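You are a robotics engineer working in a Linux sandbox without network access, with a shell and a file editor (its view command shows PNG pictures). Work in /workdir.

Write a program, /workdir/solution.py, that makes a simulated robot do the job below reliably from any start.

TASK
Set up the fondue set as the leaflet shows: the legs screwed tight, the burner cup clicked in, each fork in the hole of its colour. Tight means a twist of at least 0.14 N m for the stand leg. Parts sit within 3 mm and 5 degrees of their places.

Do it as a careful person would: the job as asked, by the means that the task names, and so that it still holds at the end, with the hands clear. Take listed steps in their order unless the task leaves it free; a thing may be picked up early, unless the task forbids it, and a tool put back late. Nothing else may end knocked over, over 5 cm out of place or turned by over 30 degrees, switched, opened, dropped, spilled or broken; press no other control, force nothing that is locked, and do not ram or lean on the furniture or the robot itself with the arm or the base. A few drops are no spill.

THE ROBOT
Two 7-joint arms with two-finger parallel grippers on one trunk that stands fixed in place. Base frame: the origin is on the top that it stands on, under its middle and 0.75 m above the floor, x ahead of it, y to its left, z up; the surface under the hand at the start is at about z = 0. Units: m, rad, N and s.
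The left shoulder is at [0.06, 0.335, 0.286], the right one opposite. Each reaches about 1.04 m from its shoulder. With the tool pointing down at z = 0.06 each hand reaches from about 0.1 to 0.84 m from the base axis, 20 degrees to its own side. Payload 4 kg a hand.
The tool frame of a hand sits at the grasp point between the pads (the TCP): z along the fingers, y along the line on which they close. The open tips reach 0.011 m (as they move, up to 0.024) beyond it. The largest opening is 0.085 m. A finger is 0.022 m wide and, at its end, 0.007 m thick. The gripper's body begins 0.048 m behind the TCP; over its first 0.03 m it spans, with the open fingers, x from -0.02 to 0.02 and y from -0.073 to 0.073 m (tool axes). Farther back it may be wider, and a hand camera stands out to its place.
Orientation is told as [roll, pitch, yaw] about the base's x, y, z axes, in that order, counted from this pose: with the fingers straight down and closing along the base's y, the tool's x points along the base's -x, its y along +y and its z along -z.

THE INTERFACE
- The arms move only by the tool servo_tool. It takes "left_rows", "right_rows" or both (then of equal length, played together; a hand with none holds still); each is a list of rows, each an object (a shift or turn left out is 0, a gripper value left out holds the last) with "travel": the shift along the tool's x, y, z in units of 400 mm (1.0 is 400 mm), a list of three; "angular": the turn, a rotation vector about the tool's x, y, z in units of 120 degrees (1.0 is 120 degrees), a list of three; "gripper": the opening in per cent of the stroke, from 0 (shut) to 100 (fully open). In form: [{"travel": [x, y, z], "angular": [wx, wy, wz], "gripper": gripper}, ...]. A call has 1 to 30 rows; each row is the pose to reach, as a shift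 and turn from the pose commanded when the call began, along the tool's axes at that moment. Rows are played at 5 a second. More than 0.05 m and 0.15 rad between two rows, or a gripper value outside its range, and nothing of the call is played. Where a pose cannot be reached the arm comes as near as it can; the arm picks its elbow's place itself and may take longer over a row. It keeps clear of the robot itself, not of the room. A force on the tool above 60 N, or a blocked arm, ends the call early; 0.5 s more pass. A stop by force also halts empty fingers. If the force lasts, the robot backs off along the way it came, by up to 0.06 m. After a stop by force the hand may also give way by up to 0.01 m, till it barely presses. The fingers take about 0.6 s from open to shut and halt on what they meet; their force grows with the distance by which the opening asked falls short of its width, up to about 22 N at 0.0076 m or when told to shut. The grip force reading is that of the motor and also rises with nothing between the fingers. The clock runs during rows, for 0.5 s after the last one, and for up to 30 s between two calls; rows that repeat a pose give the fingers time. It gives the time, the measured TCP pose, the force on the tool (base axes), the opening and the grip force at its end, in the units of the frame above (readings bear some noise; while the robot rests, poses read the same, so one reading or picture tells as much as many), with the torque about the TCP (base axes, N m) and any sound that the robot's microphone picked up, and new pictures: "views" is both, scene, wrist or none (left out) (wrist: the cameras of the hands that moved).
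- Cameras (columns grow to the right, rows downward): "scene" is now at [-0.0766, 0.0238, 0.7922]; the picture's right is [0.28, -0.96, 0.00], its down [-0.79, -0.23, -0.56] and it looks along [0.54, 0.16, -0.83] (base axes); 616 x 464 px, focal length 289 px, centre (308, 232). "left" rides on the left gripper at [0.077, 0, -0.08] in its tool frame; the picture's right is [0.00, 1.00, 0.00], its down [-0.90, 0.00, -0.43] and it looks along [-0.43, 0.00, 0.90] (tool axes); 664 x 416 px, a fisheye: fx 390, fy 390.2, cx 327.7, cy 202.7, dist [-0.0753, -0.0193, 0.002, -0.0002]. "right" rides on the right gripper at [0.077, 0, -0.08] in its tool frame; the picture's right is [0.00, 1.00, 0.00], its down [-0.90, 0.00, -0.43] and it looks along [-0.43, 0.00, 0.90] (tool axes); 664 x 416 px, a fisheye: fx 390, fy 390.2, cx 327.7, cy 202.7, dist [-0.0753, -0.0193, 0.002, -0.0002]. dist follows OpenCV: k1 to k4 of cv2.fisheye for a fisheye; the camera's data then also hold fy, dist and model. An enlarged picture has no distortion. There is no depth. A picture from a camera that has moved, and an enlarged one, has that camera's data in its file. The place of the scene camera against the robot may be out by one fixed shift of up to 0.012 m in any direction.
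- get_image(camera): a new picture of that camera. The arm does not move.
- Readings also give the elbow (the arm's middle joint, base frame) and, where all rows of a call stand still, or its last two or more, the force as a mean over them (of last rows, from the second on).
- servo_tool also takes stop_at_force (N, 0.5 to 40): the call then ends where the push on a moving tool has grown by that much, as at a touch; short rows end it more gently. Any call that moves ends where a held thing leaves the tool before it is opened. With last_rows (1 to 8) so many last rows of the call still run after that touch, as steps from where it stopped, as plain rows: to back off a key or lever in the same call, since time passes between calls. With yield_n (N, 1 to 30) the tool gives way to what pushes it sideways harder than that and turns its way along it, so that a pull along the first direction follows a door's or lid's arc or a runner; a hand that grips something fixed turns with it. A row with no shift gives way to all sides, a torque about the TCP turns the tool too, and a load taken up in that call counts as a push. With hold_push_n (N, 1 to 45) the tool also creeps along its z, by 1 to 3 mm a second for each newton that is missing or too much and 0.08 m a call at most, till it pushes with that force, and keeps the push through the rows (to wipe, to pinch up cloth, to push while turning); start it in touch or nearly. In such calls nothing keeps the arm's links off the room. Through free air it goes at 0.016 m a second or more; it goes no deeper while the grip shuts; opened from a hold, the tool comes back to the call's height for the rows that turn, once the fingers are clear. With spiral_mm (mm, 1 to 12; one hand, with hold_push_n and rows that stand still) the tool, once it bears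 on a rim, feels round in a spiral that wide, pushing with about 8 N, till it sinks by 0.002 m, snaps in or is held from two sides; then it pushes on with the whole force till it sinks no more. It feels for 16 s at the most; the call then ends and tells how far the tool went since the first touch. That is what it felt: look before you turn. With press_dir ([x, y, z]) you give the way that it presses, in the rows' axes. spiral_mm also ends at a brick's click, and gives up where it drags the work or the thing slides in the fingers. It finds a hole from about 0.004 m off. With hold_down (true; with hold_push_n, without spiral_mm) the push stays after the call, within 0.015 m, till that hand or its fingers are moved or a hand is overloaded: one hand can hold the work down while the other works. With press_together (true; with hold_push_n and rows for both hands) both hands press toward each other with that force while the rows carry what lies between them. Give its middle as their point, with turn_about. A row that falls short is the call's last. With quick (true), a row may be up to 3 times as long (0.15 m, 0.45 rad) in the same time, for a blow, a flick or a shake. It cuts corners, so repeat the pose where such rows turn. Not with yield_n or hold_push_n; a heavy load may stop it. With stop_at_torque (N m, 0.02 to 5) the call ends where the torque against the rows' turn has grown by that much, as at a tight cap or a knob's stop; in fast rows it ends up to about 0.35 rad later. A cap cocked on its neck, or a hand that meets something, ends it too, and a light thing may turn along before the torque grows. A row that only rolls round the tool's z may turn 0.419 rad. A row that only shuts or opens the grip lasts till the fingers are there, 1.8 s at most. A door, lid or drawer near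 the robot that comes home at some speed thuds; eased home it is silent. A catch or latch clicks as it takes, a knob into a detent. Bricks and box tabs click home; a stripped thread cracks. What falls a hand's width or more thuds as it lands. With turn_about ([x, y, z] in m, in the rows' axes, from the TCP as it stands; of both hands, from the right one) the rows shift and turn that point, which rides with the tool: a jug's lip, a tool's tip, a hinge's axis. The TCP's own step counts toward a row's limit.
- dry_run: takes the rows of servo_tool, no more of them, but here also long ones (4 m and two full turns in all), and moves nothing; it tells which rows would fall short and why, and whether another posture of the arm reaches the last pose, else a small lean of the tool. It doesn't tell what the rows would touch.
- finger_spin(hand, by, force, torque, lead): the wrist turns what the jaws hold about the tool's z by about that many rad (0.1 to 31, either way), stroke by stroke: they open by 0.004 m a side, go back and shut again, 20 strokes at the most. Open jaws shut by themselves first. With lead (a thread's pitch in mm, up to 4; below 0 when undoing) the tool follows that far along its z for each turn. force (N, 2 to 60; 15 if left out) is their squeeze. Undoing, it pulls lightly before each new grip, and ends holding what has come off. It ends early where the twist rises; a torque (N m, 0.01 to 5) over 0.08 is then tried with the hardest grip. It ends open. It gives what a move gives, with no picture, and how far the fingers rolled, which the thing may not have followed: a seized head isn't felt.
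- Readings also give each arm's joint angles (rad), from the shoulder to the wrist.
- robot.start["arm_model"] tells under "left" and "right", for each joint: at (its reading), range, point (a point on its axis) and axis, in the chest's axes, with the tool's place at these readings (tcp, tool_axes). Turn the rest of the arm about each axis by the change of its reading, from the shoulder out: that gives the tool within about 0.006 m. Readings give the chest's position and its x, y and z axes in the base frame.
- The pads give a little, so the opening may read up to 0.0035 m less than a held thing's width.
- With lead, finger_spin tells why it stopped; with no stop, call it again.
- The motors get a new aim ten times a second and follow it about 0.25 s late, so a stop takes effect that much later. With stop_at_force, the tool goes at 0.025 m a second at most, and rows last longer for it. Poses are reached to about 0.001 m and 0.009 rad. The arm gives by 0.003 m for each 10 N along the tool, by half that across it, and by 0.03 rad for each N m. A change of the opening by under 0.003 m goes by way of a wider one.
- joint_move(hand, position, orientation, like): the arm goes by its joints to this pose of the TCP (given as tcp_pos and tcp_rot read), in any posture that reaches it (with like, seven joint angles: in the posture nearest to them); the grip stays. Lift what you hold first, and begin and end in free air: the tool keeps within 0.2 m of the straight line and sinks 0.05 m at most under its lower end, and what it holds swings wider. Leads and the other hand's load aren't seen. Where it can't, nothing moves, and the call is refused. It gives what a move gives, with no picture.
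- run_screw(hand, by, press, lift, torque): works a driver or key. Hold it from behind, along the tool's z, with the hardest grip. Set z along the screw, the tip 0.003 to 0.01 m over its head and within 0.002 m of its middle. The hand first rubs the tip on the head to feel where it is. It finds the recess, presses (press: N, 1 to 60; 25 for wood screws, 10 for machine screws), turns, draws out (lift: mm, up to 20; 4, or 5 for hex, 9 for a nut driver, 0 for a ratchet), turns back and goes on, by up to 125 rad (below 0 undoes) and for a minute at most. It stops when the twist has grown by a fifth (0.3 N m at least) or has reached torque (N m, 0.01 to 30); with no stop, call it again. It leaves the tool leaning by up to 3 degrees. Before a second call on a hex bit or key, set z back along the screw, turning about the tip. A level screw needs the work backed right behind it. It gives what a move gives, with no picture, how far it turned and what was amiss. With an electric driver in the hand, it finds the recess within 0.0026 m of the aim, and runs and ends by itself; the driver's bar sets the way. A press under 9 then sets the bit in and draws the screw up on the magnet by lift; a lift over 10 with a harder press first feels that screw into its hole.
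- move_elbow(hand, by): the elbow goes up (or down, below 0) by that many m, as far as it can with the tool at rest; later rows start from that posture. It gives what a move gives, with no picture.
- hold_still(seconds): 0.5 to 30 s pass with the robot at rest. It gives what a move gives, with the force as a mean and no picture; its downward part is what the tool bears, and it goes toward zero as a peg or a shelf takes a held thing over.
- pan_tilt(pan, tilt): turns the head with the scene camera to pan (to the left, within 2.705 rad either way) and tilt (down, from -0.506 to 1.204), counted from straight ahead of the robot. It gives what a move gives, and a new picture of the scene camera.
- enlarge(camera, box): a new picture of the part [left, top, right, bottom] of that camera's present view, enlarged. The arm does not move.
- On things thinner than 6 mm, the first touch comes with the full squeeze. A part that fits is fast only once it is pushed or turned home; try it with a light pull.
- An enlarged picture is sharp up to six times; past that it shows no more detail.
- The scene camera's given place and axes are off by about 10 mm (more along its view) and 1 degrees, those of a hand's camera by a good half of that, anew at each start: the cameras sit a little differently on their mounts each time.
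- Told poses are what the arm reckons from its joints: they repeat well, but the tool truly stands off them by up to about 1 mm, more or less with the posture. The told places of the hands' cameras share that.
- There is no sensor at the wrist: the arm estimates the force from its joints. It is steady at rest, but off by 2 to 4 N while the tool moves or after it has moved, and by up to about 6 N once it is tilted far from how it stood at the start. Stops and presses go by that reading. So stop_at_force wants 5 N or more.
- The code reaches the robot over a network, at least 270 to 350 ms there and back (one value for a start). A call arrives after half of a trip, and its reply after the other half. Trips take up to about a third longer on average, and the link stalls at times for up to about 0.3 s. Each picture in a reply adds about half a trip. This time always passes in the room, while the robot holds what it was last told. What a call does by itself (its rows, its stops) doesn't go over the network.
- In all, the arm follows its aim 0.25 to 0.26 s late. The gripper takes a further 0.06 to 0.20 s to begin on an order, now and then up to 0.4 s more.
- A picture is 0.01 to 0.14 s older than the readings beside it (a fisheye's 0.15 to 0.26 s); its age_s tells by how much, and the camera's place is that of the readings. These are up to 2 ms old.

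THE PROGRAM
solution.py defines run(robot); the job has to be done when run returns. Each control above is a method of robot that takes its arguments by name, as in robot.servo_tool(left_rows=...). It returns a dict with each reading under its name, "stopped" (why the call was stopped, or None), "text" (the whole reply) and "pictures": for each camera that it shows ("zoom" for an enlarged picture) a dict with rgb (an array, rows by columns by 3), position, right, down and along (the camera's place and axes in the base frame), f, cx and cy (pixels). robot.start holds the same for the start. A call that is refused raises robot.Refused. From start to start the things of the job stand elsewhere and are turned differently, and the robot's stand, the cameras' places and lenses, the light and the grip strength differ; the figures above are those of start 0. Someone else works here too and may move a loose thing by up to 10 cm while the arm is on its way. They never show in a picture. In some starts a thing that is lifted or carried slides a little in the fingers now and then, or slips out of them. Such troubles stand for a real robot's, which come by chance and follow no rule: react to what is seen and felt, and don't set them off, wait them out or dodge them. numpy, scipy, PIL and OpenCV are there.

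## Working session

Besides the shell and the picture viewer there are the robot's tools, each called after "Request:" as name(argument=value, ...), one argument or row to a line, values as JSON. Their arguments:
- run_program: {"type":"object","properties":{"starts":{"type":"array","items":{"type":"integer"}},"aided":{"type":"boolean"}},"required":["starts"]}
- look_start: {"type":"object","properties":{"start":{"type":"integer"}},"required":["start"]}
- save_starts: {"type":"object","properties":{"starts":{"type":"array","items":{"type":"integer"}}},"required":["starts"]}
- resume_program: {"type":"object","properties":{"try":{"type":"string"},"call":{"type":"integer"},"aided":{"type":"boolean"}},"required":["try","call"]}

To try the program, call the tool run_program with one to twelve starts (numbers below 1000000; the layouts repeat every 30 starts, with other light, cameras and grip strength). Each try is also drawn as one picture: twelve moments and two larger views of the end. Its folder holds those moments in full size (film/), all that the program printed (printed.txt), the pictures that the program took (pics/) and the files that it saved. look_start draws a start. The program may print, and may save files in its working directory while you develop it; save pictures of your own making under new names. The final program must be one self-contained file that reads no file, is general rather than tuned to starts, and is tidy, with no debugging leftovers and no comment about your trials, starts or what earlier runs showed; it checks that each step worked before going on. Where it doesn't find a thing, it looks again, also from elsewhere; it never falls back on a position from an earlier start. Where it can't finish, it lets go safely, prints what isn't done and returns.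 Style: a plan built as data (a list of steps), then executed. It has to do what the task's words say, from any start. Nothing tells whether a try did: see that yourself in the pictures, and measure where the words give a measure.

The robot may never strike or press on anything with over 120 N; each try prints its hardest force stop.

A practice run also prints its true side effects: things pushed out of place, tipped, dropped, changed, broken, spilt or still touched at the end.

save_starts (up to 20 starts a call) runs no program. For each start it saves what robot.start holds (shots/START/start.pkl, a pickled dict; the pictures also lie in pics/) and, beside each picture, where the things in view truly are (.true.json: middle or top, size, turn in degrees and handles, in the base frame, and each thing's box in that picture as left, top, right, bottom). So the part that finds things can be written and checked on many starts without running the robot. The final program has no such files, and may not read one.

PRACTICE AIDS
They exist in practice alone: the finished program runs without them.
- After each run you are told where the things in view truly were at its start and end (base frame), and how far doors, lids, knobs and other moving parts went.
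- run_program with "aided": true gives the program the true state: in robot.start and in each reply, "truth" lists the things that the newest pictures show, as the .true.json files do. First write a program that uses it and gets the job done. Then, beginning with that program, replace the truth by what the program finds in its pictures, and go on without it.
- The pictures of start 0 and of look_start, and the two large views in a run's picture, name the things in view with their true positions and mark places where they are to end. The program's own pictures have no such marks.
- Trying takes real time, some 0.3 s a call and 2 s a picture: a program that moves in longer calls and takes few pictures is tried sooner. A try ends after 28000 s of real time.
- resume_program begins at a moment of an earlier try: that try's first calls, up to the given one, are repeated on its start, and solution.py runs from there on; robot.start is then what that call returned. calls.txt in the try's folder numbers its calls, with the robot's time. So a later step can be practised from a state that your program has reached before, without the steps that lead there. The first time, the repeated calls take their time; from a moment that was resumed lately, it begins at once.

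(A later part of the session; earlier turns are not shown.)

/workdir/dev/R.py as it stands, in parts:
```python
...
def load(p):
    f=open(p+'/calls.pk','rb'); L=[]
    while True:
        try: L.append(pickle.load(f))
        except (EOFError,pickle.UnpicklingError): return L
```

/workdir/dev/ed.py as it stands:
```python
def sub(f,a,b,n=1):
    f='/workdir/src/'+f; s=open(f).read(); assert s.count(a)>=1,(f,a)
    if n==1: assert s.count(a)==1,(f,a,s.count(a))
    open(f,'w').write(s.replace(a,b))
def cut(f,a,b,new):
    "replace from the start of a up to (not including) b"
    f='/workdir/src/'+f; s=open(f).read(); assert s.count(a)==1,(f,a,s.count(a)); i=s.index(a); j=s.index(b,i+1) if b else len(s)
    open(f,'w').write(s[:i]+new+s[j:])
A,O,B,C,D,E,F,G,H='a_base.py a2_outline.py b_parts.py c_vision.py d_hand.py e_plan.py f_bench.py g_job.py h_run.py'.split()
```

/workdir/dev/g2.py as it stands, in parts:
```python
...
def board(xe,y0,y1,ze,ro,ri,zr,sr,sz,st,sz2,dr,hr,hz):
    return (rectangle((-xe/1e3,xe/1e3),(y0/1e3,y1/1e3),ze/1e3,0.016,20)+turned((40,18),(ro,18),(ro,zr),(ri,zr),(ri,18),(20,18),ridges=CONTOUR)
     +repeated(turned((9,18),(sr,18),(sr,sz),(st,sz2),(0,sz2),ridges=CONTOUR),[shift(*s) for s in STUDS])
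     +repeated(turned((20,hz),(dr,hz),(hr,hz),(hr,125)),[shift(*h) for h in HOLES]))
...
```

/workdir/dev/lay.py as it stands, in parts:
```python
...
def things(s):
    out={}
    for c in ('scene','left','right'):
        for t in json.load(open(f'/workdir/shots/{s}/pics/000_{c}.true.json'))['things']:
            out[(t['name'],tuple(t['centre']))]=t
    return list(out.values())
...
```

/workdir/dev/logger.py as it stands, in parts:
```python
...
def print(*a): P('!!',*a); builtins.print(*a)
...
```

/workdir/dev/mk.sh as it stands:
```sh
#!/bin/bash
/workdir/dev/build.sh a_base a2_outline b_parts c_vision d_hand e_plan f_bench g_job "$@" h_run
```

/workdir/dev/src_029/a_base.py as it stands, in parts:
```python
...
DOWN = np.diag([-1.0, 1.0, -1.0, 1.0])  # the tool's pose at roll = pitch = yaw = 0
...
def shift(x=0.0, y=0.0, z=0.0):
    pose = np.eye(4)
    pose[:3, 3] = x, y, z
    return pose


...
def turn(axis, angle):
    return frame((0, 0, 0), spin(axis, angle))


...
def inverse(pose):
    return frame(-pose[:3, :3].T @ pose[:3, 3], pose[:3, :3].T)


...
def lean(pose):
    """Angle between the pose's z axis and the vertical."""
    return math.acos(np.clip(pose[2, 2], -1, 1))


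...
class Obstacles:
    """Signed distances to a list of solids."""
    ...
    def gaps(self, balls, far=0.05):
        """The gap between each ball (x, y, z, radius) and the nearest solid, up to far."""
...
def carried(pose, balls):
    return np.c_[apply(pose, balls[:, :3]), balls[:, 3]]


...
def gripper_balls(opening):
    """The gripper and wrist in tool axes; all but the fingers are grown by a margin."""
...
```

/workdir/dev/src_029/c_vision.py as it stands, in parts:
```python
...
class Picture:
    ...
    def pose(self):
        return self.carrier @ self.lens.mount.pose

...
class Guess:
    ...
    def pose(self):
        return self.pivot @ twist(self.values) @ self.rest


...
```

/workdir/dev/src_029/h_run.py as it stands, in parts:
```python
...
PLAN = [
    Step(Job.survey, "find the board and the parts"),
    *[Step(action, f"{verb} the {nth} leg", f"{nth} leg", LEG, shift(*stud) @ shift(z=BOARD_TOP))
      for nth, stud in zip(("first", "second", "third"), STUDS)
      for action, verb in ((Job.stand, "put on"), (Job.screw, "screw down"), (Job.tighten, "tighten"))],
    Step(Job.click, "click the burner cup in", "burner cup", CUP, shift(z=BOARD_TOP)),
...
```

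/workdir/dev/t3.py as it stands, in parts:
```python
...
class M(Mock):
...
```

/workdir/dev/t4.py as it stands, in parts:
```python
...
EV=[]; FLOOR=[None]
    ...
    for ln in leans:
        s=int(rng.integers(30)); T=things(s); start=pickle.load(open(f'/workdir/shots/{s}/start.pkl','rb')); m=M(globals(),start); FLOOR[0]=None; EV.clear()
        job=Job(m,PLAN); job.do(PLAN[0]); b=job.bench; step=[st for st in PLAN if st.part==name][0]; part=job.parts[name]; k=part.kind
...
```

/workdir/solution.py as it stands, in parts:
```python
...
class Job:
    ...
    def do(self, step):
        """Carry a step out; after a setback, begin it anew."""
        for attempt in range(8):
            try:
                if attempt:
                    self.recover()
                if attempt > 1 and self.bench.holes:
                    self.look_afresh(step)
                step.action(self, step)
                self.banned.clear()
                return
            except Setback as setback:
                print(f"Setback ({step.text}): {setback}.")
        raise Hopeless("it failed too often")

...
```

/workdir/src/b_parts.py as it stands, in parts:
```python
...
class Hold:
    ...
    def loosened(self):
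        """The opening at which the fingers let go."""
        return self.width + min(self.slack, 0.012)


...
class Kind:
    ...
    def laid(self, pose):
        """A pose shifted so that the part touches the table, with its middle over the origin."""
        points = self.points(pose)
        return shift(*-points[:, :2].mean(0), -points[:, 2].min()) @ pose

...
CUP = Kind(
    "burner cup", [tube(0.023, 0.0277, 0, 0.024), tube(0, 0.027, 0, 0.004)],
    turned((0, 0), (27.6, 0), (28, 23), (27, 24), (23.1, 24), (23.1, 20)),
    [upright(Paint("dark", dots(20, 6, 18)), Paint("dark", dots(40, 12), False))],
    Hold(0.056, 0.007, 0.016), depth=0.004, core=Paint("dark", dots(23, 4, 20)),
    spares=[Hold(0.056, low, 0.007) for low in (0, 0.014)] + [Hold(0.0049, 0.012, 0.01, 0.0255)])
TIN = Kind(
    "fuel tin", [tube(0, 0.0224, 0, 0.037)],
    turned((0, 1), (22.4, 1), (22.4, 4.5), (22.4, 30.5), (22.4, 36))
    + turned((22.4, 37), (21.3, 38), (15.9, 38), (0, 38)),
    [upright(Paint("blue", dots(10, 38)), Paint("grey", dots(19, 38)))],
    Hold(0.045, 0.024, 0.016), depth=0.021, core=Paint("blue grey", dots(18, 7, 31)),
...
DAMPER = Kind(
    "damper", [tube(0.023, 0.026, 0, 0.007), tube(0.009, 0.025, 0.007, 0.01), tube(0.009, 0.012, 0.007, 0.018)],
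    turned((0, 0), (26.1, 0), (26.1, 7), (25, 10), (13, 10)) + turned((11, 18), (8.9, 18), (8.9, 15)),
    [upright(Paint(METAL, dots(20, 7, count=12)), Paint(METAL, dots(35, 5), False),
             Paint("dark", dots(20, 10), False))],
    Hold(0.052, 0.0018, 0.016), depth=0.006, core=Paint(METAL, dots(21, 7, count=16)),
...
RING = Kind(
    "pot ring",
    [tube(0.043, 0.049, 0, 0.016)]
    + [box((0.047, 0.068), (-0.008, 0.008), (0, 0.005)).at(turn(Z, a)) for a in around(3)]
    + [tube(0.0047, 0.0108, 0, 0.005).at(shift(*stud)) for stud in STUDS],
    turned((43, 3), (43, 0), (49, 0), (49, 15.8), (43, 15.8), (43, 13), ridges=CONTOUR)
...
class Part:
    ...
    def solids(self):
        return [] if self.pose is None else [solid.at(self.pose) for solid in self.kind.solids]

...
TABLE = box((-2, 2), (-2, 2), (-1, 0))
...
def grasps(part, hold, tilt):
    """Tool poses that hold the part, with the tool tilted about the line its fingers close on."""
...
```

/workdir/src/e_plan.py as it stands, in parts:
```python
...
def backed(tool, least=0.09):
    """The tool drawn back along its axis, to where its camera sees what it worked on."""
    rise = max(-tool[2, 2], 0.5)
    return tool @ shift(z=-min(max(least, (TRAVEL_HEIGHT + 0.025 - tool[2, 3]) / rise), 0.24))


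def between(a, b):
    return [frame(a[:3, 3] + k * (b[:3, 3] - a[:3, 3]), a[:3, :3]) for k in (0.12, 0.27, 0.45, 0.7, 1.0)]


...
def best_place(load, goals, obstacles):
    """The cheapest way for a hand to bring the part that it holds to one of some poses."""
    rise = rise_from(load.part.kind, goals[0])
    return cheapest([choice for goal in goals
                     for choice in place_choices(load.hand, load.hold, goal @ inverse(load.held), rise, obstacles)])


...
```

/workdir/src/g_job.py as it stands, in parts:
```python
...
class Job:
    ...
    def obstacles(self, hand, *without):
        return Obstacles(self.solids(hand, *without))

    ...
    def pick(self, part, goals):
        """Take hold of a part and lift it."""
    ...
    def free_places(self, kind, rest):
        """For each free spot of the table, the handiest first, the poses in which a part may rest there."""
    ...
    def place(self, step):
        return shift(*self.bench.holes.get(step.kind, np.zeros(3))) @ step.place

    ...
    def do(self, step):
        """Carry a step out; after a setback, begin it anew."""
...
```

```bash
cd /workdir/dev; cat > _a.py <<'E'
from J import *
for nm,k in (('damper',DAMPER),('ring',RING),('cup',CUP),('tin',TIN)):
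  part=Part('d',k,shift(.3,.2)@k.laid(turn(X,np.pi)),fallen=True)
  for hi,hold in enumerate([k.hold,*k.spares]):
    for tilt in (.66,.75,.8,.88,1.02,1.15,-.66,-.75,-.8,-.88,-1.02,-1.15):
        tool=grasps(part,hold,tilt)[0]; balls=gripper_balls(hold.width+hold.slack); own=Obstacles(part.solids()+[TABLE])
        g=min(own.gaps(carried(pose, balls)).min() for pose in [tool] + between(tool, backed(tool))[:2])
        if g<.0008: continue
        held=inverse(tool)@part.pose; best=(999,0)
        for t in np.arange(-1.42,1.42,.02):
            rest=k.laid(turn(Y,t)@DOWN@held); tl=rest@inverse(held)
            if (carried(tl,gripper_balls(hold.loosened()))@[0,0,1,-1]).min()>=0: best=min(best,(np.degrees(lean(rest)),t))
        if best[0]<84: print(nm,hi,tilt,'gap %.1f'%(g*1e3),'lean %.0f at %.2f'%best)
E
python3 _a.py
```

```text
damper 0 0.8 gap 5.4 lean 83 at -0.90
damper 0 0.88 gap 4.9 lean 78 at -0.90
damper 0 1.02 gap 3.8 lean 70 at -0.90
damper 0 -0.66 gap 5.6 lean 73 at 1.20
damper 0 -0.75 gap 5.6 lean 68 at 1.20
damper 0 -0.8 gap 2.8 lean 65 at 1.20
damper 1 0.8 gap 3.6 lean 83 at -0.90
damper 1 0.88 gap 3.6 lean 78 at -0.90
damper 1 1.02 gap 3.4 lean 70 at -0.90
damper 1 -0.66 gap 3.5 lean 73 at 1.20
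damper 1 -0.75 gap 3.6 lean 68 at 1.20
damper 1 -0.8 gap 3.2 lean 65 at 1.20
damper 2 0.8 gap 3.6 lean 83 at -0.90
damper 2 0.88 gap 3.4 lean 78 at -0.90
damper 2 1.02 gap 2.6 lean 70 at -0.90
damper 2 -0.66 gap 3.5 lean 73 at 1.20
damper 2 -0.75 gap 3.6 lean 68 at 1.20
damper 2 -0.8 gap 2.8 lean 65 at 1.20
ring 0 0.66 gap 2.9 lean 75 at -1.18
ring 0 0.75 gap 3.0 lean 71 at -1.16
ring 0 0.8 gap 3.0 lean 68 at -1.16
ring 0 0.88 gap 2.7 lean 64 at -1.14
ring 0 -0.66 gap 2.9 lean 62 at 1.40
ring 0 -0.75 gap 3.0 lean 57 at 1.40
ring 0 -0.8 gap 3.0 lean 54 at 1.40
ring 1 0.66 gap 1.1 lean 67 at -1.32
ring 1 0.75 gap 1.0 lean 63 at -1.30
ring 1 0.8 gap 1.0 lean 61 at -1.28
ring 1 0.88 gap 1.1 lean 57 at -1.26
ring 1 -0.66 gap 1.1 lean 64 at 1.36
ring 1 -0.75 gap 1.0 lean 60 at 1.34
ring 1 -0.8 gap 1.0 lean 57 at 1.34
ring 2 0.66 gap 1.1 lean 67 at -1.32
ring 2 0.75 gap 1.0 lean 63 at -1.30
ring 2 0.8 gap 1.0 lean 61 at -1.28
ring 2 0.88 gap 1.1 lean 57 at -1.26
ring 2 -0.66 gap 1.1 lean 64 at 1.36
ring 2 -0.75 gap 1.0 lean 60 at 1.34
ring 2 -0.8 gap 1.0 lean 57 at 1.34
ring 3 0.66 gap 1.1 lean 67 at -1.32
ring 3 0.75 gap 1.0 lean 63 at -1.30
ring 3 0.8 gap 1.0 lean 61 at -1.28
ring 3 0.88 gap 1.1 lean 57 at -1.26
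ring 3 -0.66 gap 1.1 lean 64 at 1.36
ring 3 -0.75 gap 1.0 lean 60 at 1.34
ring 3 -0.8 gap 1.0 lean 57 at 1.34
cup 0 0.8 gap 5.7 lean 81 at -0.92
cup 0 0.88 gap 5.1 lean 77 at -0.92
cup 0 1.02 gap 4.0 lean 69 at -0.92
cup 0 -0.66 gap 5.9 lean 72 at 1.22
cup 0 -0.75 gap 5.8 lean 67 at 1.22
cup 0 -0.8 gap 2.2 lean 64 at 1.22
cup 1 0.8 gap 3.8 lean 81 at -0.92
cup 1 0.88 gap 3.5 lean 77 at -0.92
cup 1 1.02 gap 2.7 lean 69 at -0.92
cup 1 -0.66 gap 3.8 lean 72 at 1.22
cup 1 -0.75 gap 3.8 lean 67 at 1.22
cup 1 -0.8 gap 2.2 lean 64 at 1.22
cup 2 0.8 gap 3.8 lean 81 at -0.92
cup 2 0.88 gap 3.5 lean 77 at -0.92
cup 2 1.02 gap 2.7 lean 69 at -0.92
cup 2 -0.66 gap 3.8 lean 72 at 1.22
cup 2 -0.75 gap 3.8 lean 67 at 1.22
cup 2 -0.8 gap 2.2 lean 64 at 1.22
tin 0 0.8 gap 5.0 lean 83 at -0.90
tin 0 0.88 gap 4.5 lean 77 at -0.92
tin 0 1.02 gap 3.5 lean 68 at -0.94
tin 0 -0.66 gap 5.1 lean 72 at 1.22
tin 0 -0.75 gap 5.1 lean 67 at 1.22
tin 0 -0.8 gap 3.6 lean 64 at 1.22
tin 1 0.8 gap 3.6 lean 83 at -0.90
tin 1 0.88 gap 3.6 lean 78 at -0.90
tin 1 1.02 gap 3.7 lean 70 at -0.90
tin 1 1.15 gap 3.7 lean 63 at -0.90
tin 1 -0.66 gap 3.6 lean 75 at 1.18
tin 1 -0.75 gap 3.6 lean 69 at 1.18
tin 1 -0.8 gap 3.6 lean 67 at 1.18
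tin 1 -0.88 gap 3.6 lean 62 at 1.18
tin 2 0.8 gap 3.6 lean 83 at -0.90
tin 2 0.88 gap 3.6 lean 77 at -0.92
tin 2 1.02 gap 3.3 lean 68 at -0.94
tin 2 -0.66 gap 3.6 lean 72 at 1.22
tin 2 -0.75 gap 3.6 lean 67 at 1.22
tin 2 -0.8 gap 3.6 lean 64 at 1.22
tin 3 0.8 gap 3.6 lean 83 at -0.90
tin 3 0.88 gap 3.3 lean 77 at -0.92
tin 3 1.02 gap 2.5 lean 68 at -0.94
tin 3 -0.66 gap 3.6 lean 72 at 1.22
tin 3 -0.75 gap 3.6 lean 67 at 1.22
tin 3 -0.8 gap 3.6 lean 64 at 1.22
```

```bash
cd /workdir/dev; grep -n 'take\|choose_spot\|==' /tmp/outb.txt | sed -n 1,30p | cut -c1-120; cat > _b.py <<'E'
import sys; sys.argv=['t4.py','c','4','0','damper']
exec(open('/workdir/dev/t4.py').read())
for s in (3,11,20):
    T=things(s); start=pickle.load(open(f'/workdir/shots/{s}/start.pkl','rb')); m=M(globals(),start); FLOOR[0]=None
    job=Job(m,PLAN); job.do(PLAN[0]); b=job.bench; step=[st for st in PLAN if st.part=='damper'][0]; part=job.parts['damper']; k=part.kind
    for st in PLAN[1:PLAN.index(step)]:
        p=job.parts[st.part]; p.pose=b.board.pose@job.place(st); p.fitted=True
    part.pose=shift(*part.pose[:2,3])@k.laid(turn(X,np.pi)); part.fallen=True
    job.pick(part,list); load=job.load; ob=job.obstacles(load.hand)
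    builtins.print(s,EV[-1],load.held[:3,3]*1e3)
    for t in (1.2,1.12,1.04,-1.2,-.88):
        rest=k.laid(turn(Y,t)@DOWN@load.held); fp=job.free_places(k,rest)
        tl=rest@inverse(load.held); low=(carried(tl,gripper_balls(load.hold.loosened()))@[0,0,1,-1]).min()
        builtins.print('  ',t,'lean %.0f low %.1f'%(np.degrees(lean(rest)),low*1e3),len(fp),sum(best_place(load,g,ob) is not None for g in fp[:20]))
E
timeout 300 python3 _b.py
```

```text
1:== find the board and the parts #0 t 0.0 cpu 0
2:== click the burner cup in #14 t 46.7 cpu 1
5:   take #30 hold 0 opening 56.0 slant 0.69 
7:   choose_spot #34 lean 0 tool 0.69 at [187.5 -16.5  28.2] 
11:== find the board and the parts #66 t 0.0 cpu 10
12:== click the burner cup in #81 t 50.4 cpu 11
16:   take #99 hold 0 opening 56.0 slant 2.39 
18:   choose_spot #103 lean 68 tool 1.20 at [263.0  84.9  33.1] 
21:   take #140 hold 0 opening 56.0 slant 0.00 
24:== find the board and the parts #156 t 0.0 cpu 27
25:== put the damper on the tin #170 t 47.6 cpu 27
29:   take #188 hold 1 opening 52.0 slant 3.02 
31:   choose_spot #192 lean 114 tool 1.04 at [364.9 159.7  33.0] 
36:   take #221 hold 0 opening 52.0 slant 2.48 
38:   choose_spot #225 lean 83 tool 1.04 at [436.3 210.7  32.0] 
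43:   take #255 hold 0 opening 52.0 slant 2.39 
45:   choose_spot #259 lean 77 tool 1.04 at [436.3 210.6  32.8] 
50:   take #289 hold 0 opening 52.0 slant 2.39 
52:   choose_spot #293 lean 77 tool 1.04 at [436.3 210.6  32.6] 
57:   take #323 hold 0 opening 52.0 slant 2.39 
59:   choose_spot #327 lean 77 tool 1.04 at [436.3 210.6  32.3] 
64:   take #356 hold 0 opening 52.0 slant 2.39 
66:   choose_spot #360 lean 77 tool 1.04 at [436.3 210.6  32.9] 
71:   take #393 hold 0 opening 52.0 slant 2.39 
73:   choose_spot #397 lean 77 tool 1.04 at [436.3 210.6  31.7] 
78:   take #426 hold 0 opening 52.0 slant 2.39 
80:   choose_spot #430 lean 77 tool 1.04 at [436.3 210.6  32.9] 
85:   take #460 hold 0 opening 52.0 slant 2.39 
87:   choose_spot #464 lean 77 tool 1.04 at [436.3 210.6  32.3] 
92:   take #495 hold 0 opening 52.0 slant 2.39 
3 take(r 0 tilt 0.75 slant 2.39) [-3.1 -0.0  9.6]
   1.2 lean 68 low 0.4 58 1
   1.12 lean 73 low 11.1 58 4
   1.04 lean 77 low 15.3 58 9
   -1.2 lean 154 low -46.7 58 0
   -0.88 lean 173 low -6.6 58 0
11 take(r 0 tilt 0.75 slant 2.39) [-3.1 -0.0  9.6]
   1.2 lean 68 low 1.2 57 2
   1.12 lean 73 low 11.9 57 3
   1.04 lean 77 low 16.2 57 6
   -1.2 lean 154 low -46.6 57 0
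   -0.88 lean 173 low -6.6 57 0
20 take(r 0 tilt 0.75 slant 2.39) [-3.1 -0.0  9.6]
   1.2 lean 68 low 0.9 58 0
   1.12 lean 73 low 11.6 58 2
   1.04 lean 77 low 15.9 58 6
   -1.2 lean 154 low -46.6 58 0
   -0.88 lean 173 low -6.6 58 0
```

```bash
cd /workdir/dev; cat > /tmp/x.py <<'E'
from ed import *
sub(G,"""            except Setback as setback:
                print(f"Setback""","""            except (Setback, ValueError, cv2.error) as setback:     # the last two: a picture with nothing to fit
                print(f"Setback""")
E
PYTHONPATH=.:$PYTHONPATH python3 /tmp/x.py; ./mk.sh logger; export OMP_NUM_THREADS=1 OPENBLAS_NUM_THREADS=1; python3 t3.py a 3 10; ./mk.sh; cd ..; awk 'length>120{print FILENAME": "FNR": "length}' solution.py; python3 -m pyflakes solution.py 2>&1 | head; wc solution.py; grep -n 'open(\|truth\|pickle' solution.py; cp solution.py dev/sol_030.py
```

```text
start 3 16: The fondue set is set up.
   t 1690 calls 403 cpu 32
start 10 16: The fondue set is set up.
   t 1725 calls 411 cpu 36
python3.13: No module named pyflakes
  2328  13956 116228 solution.py
```

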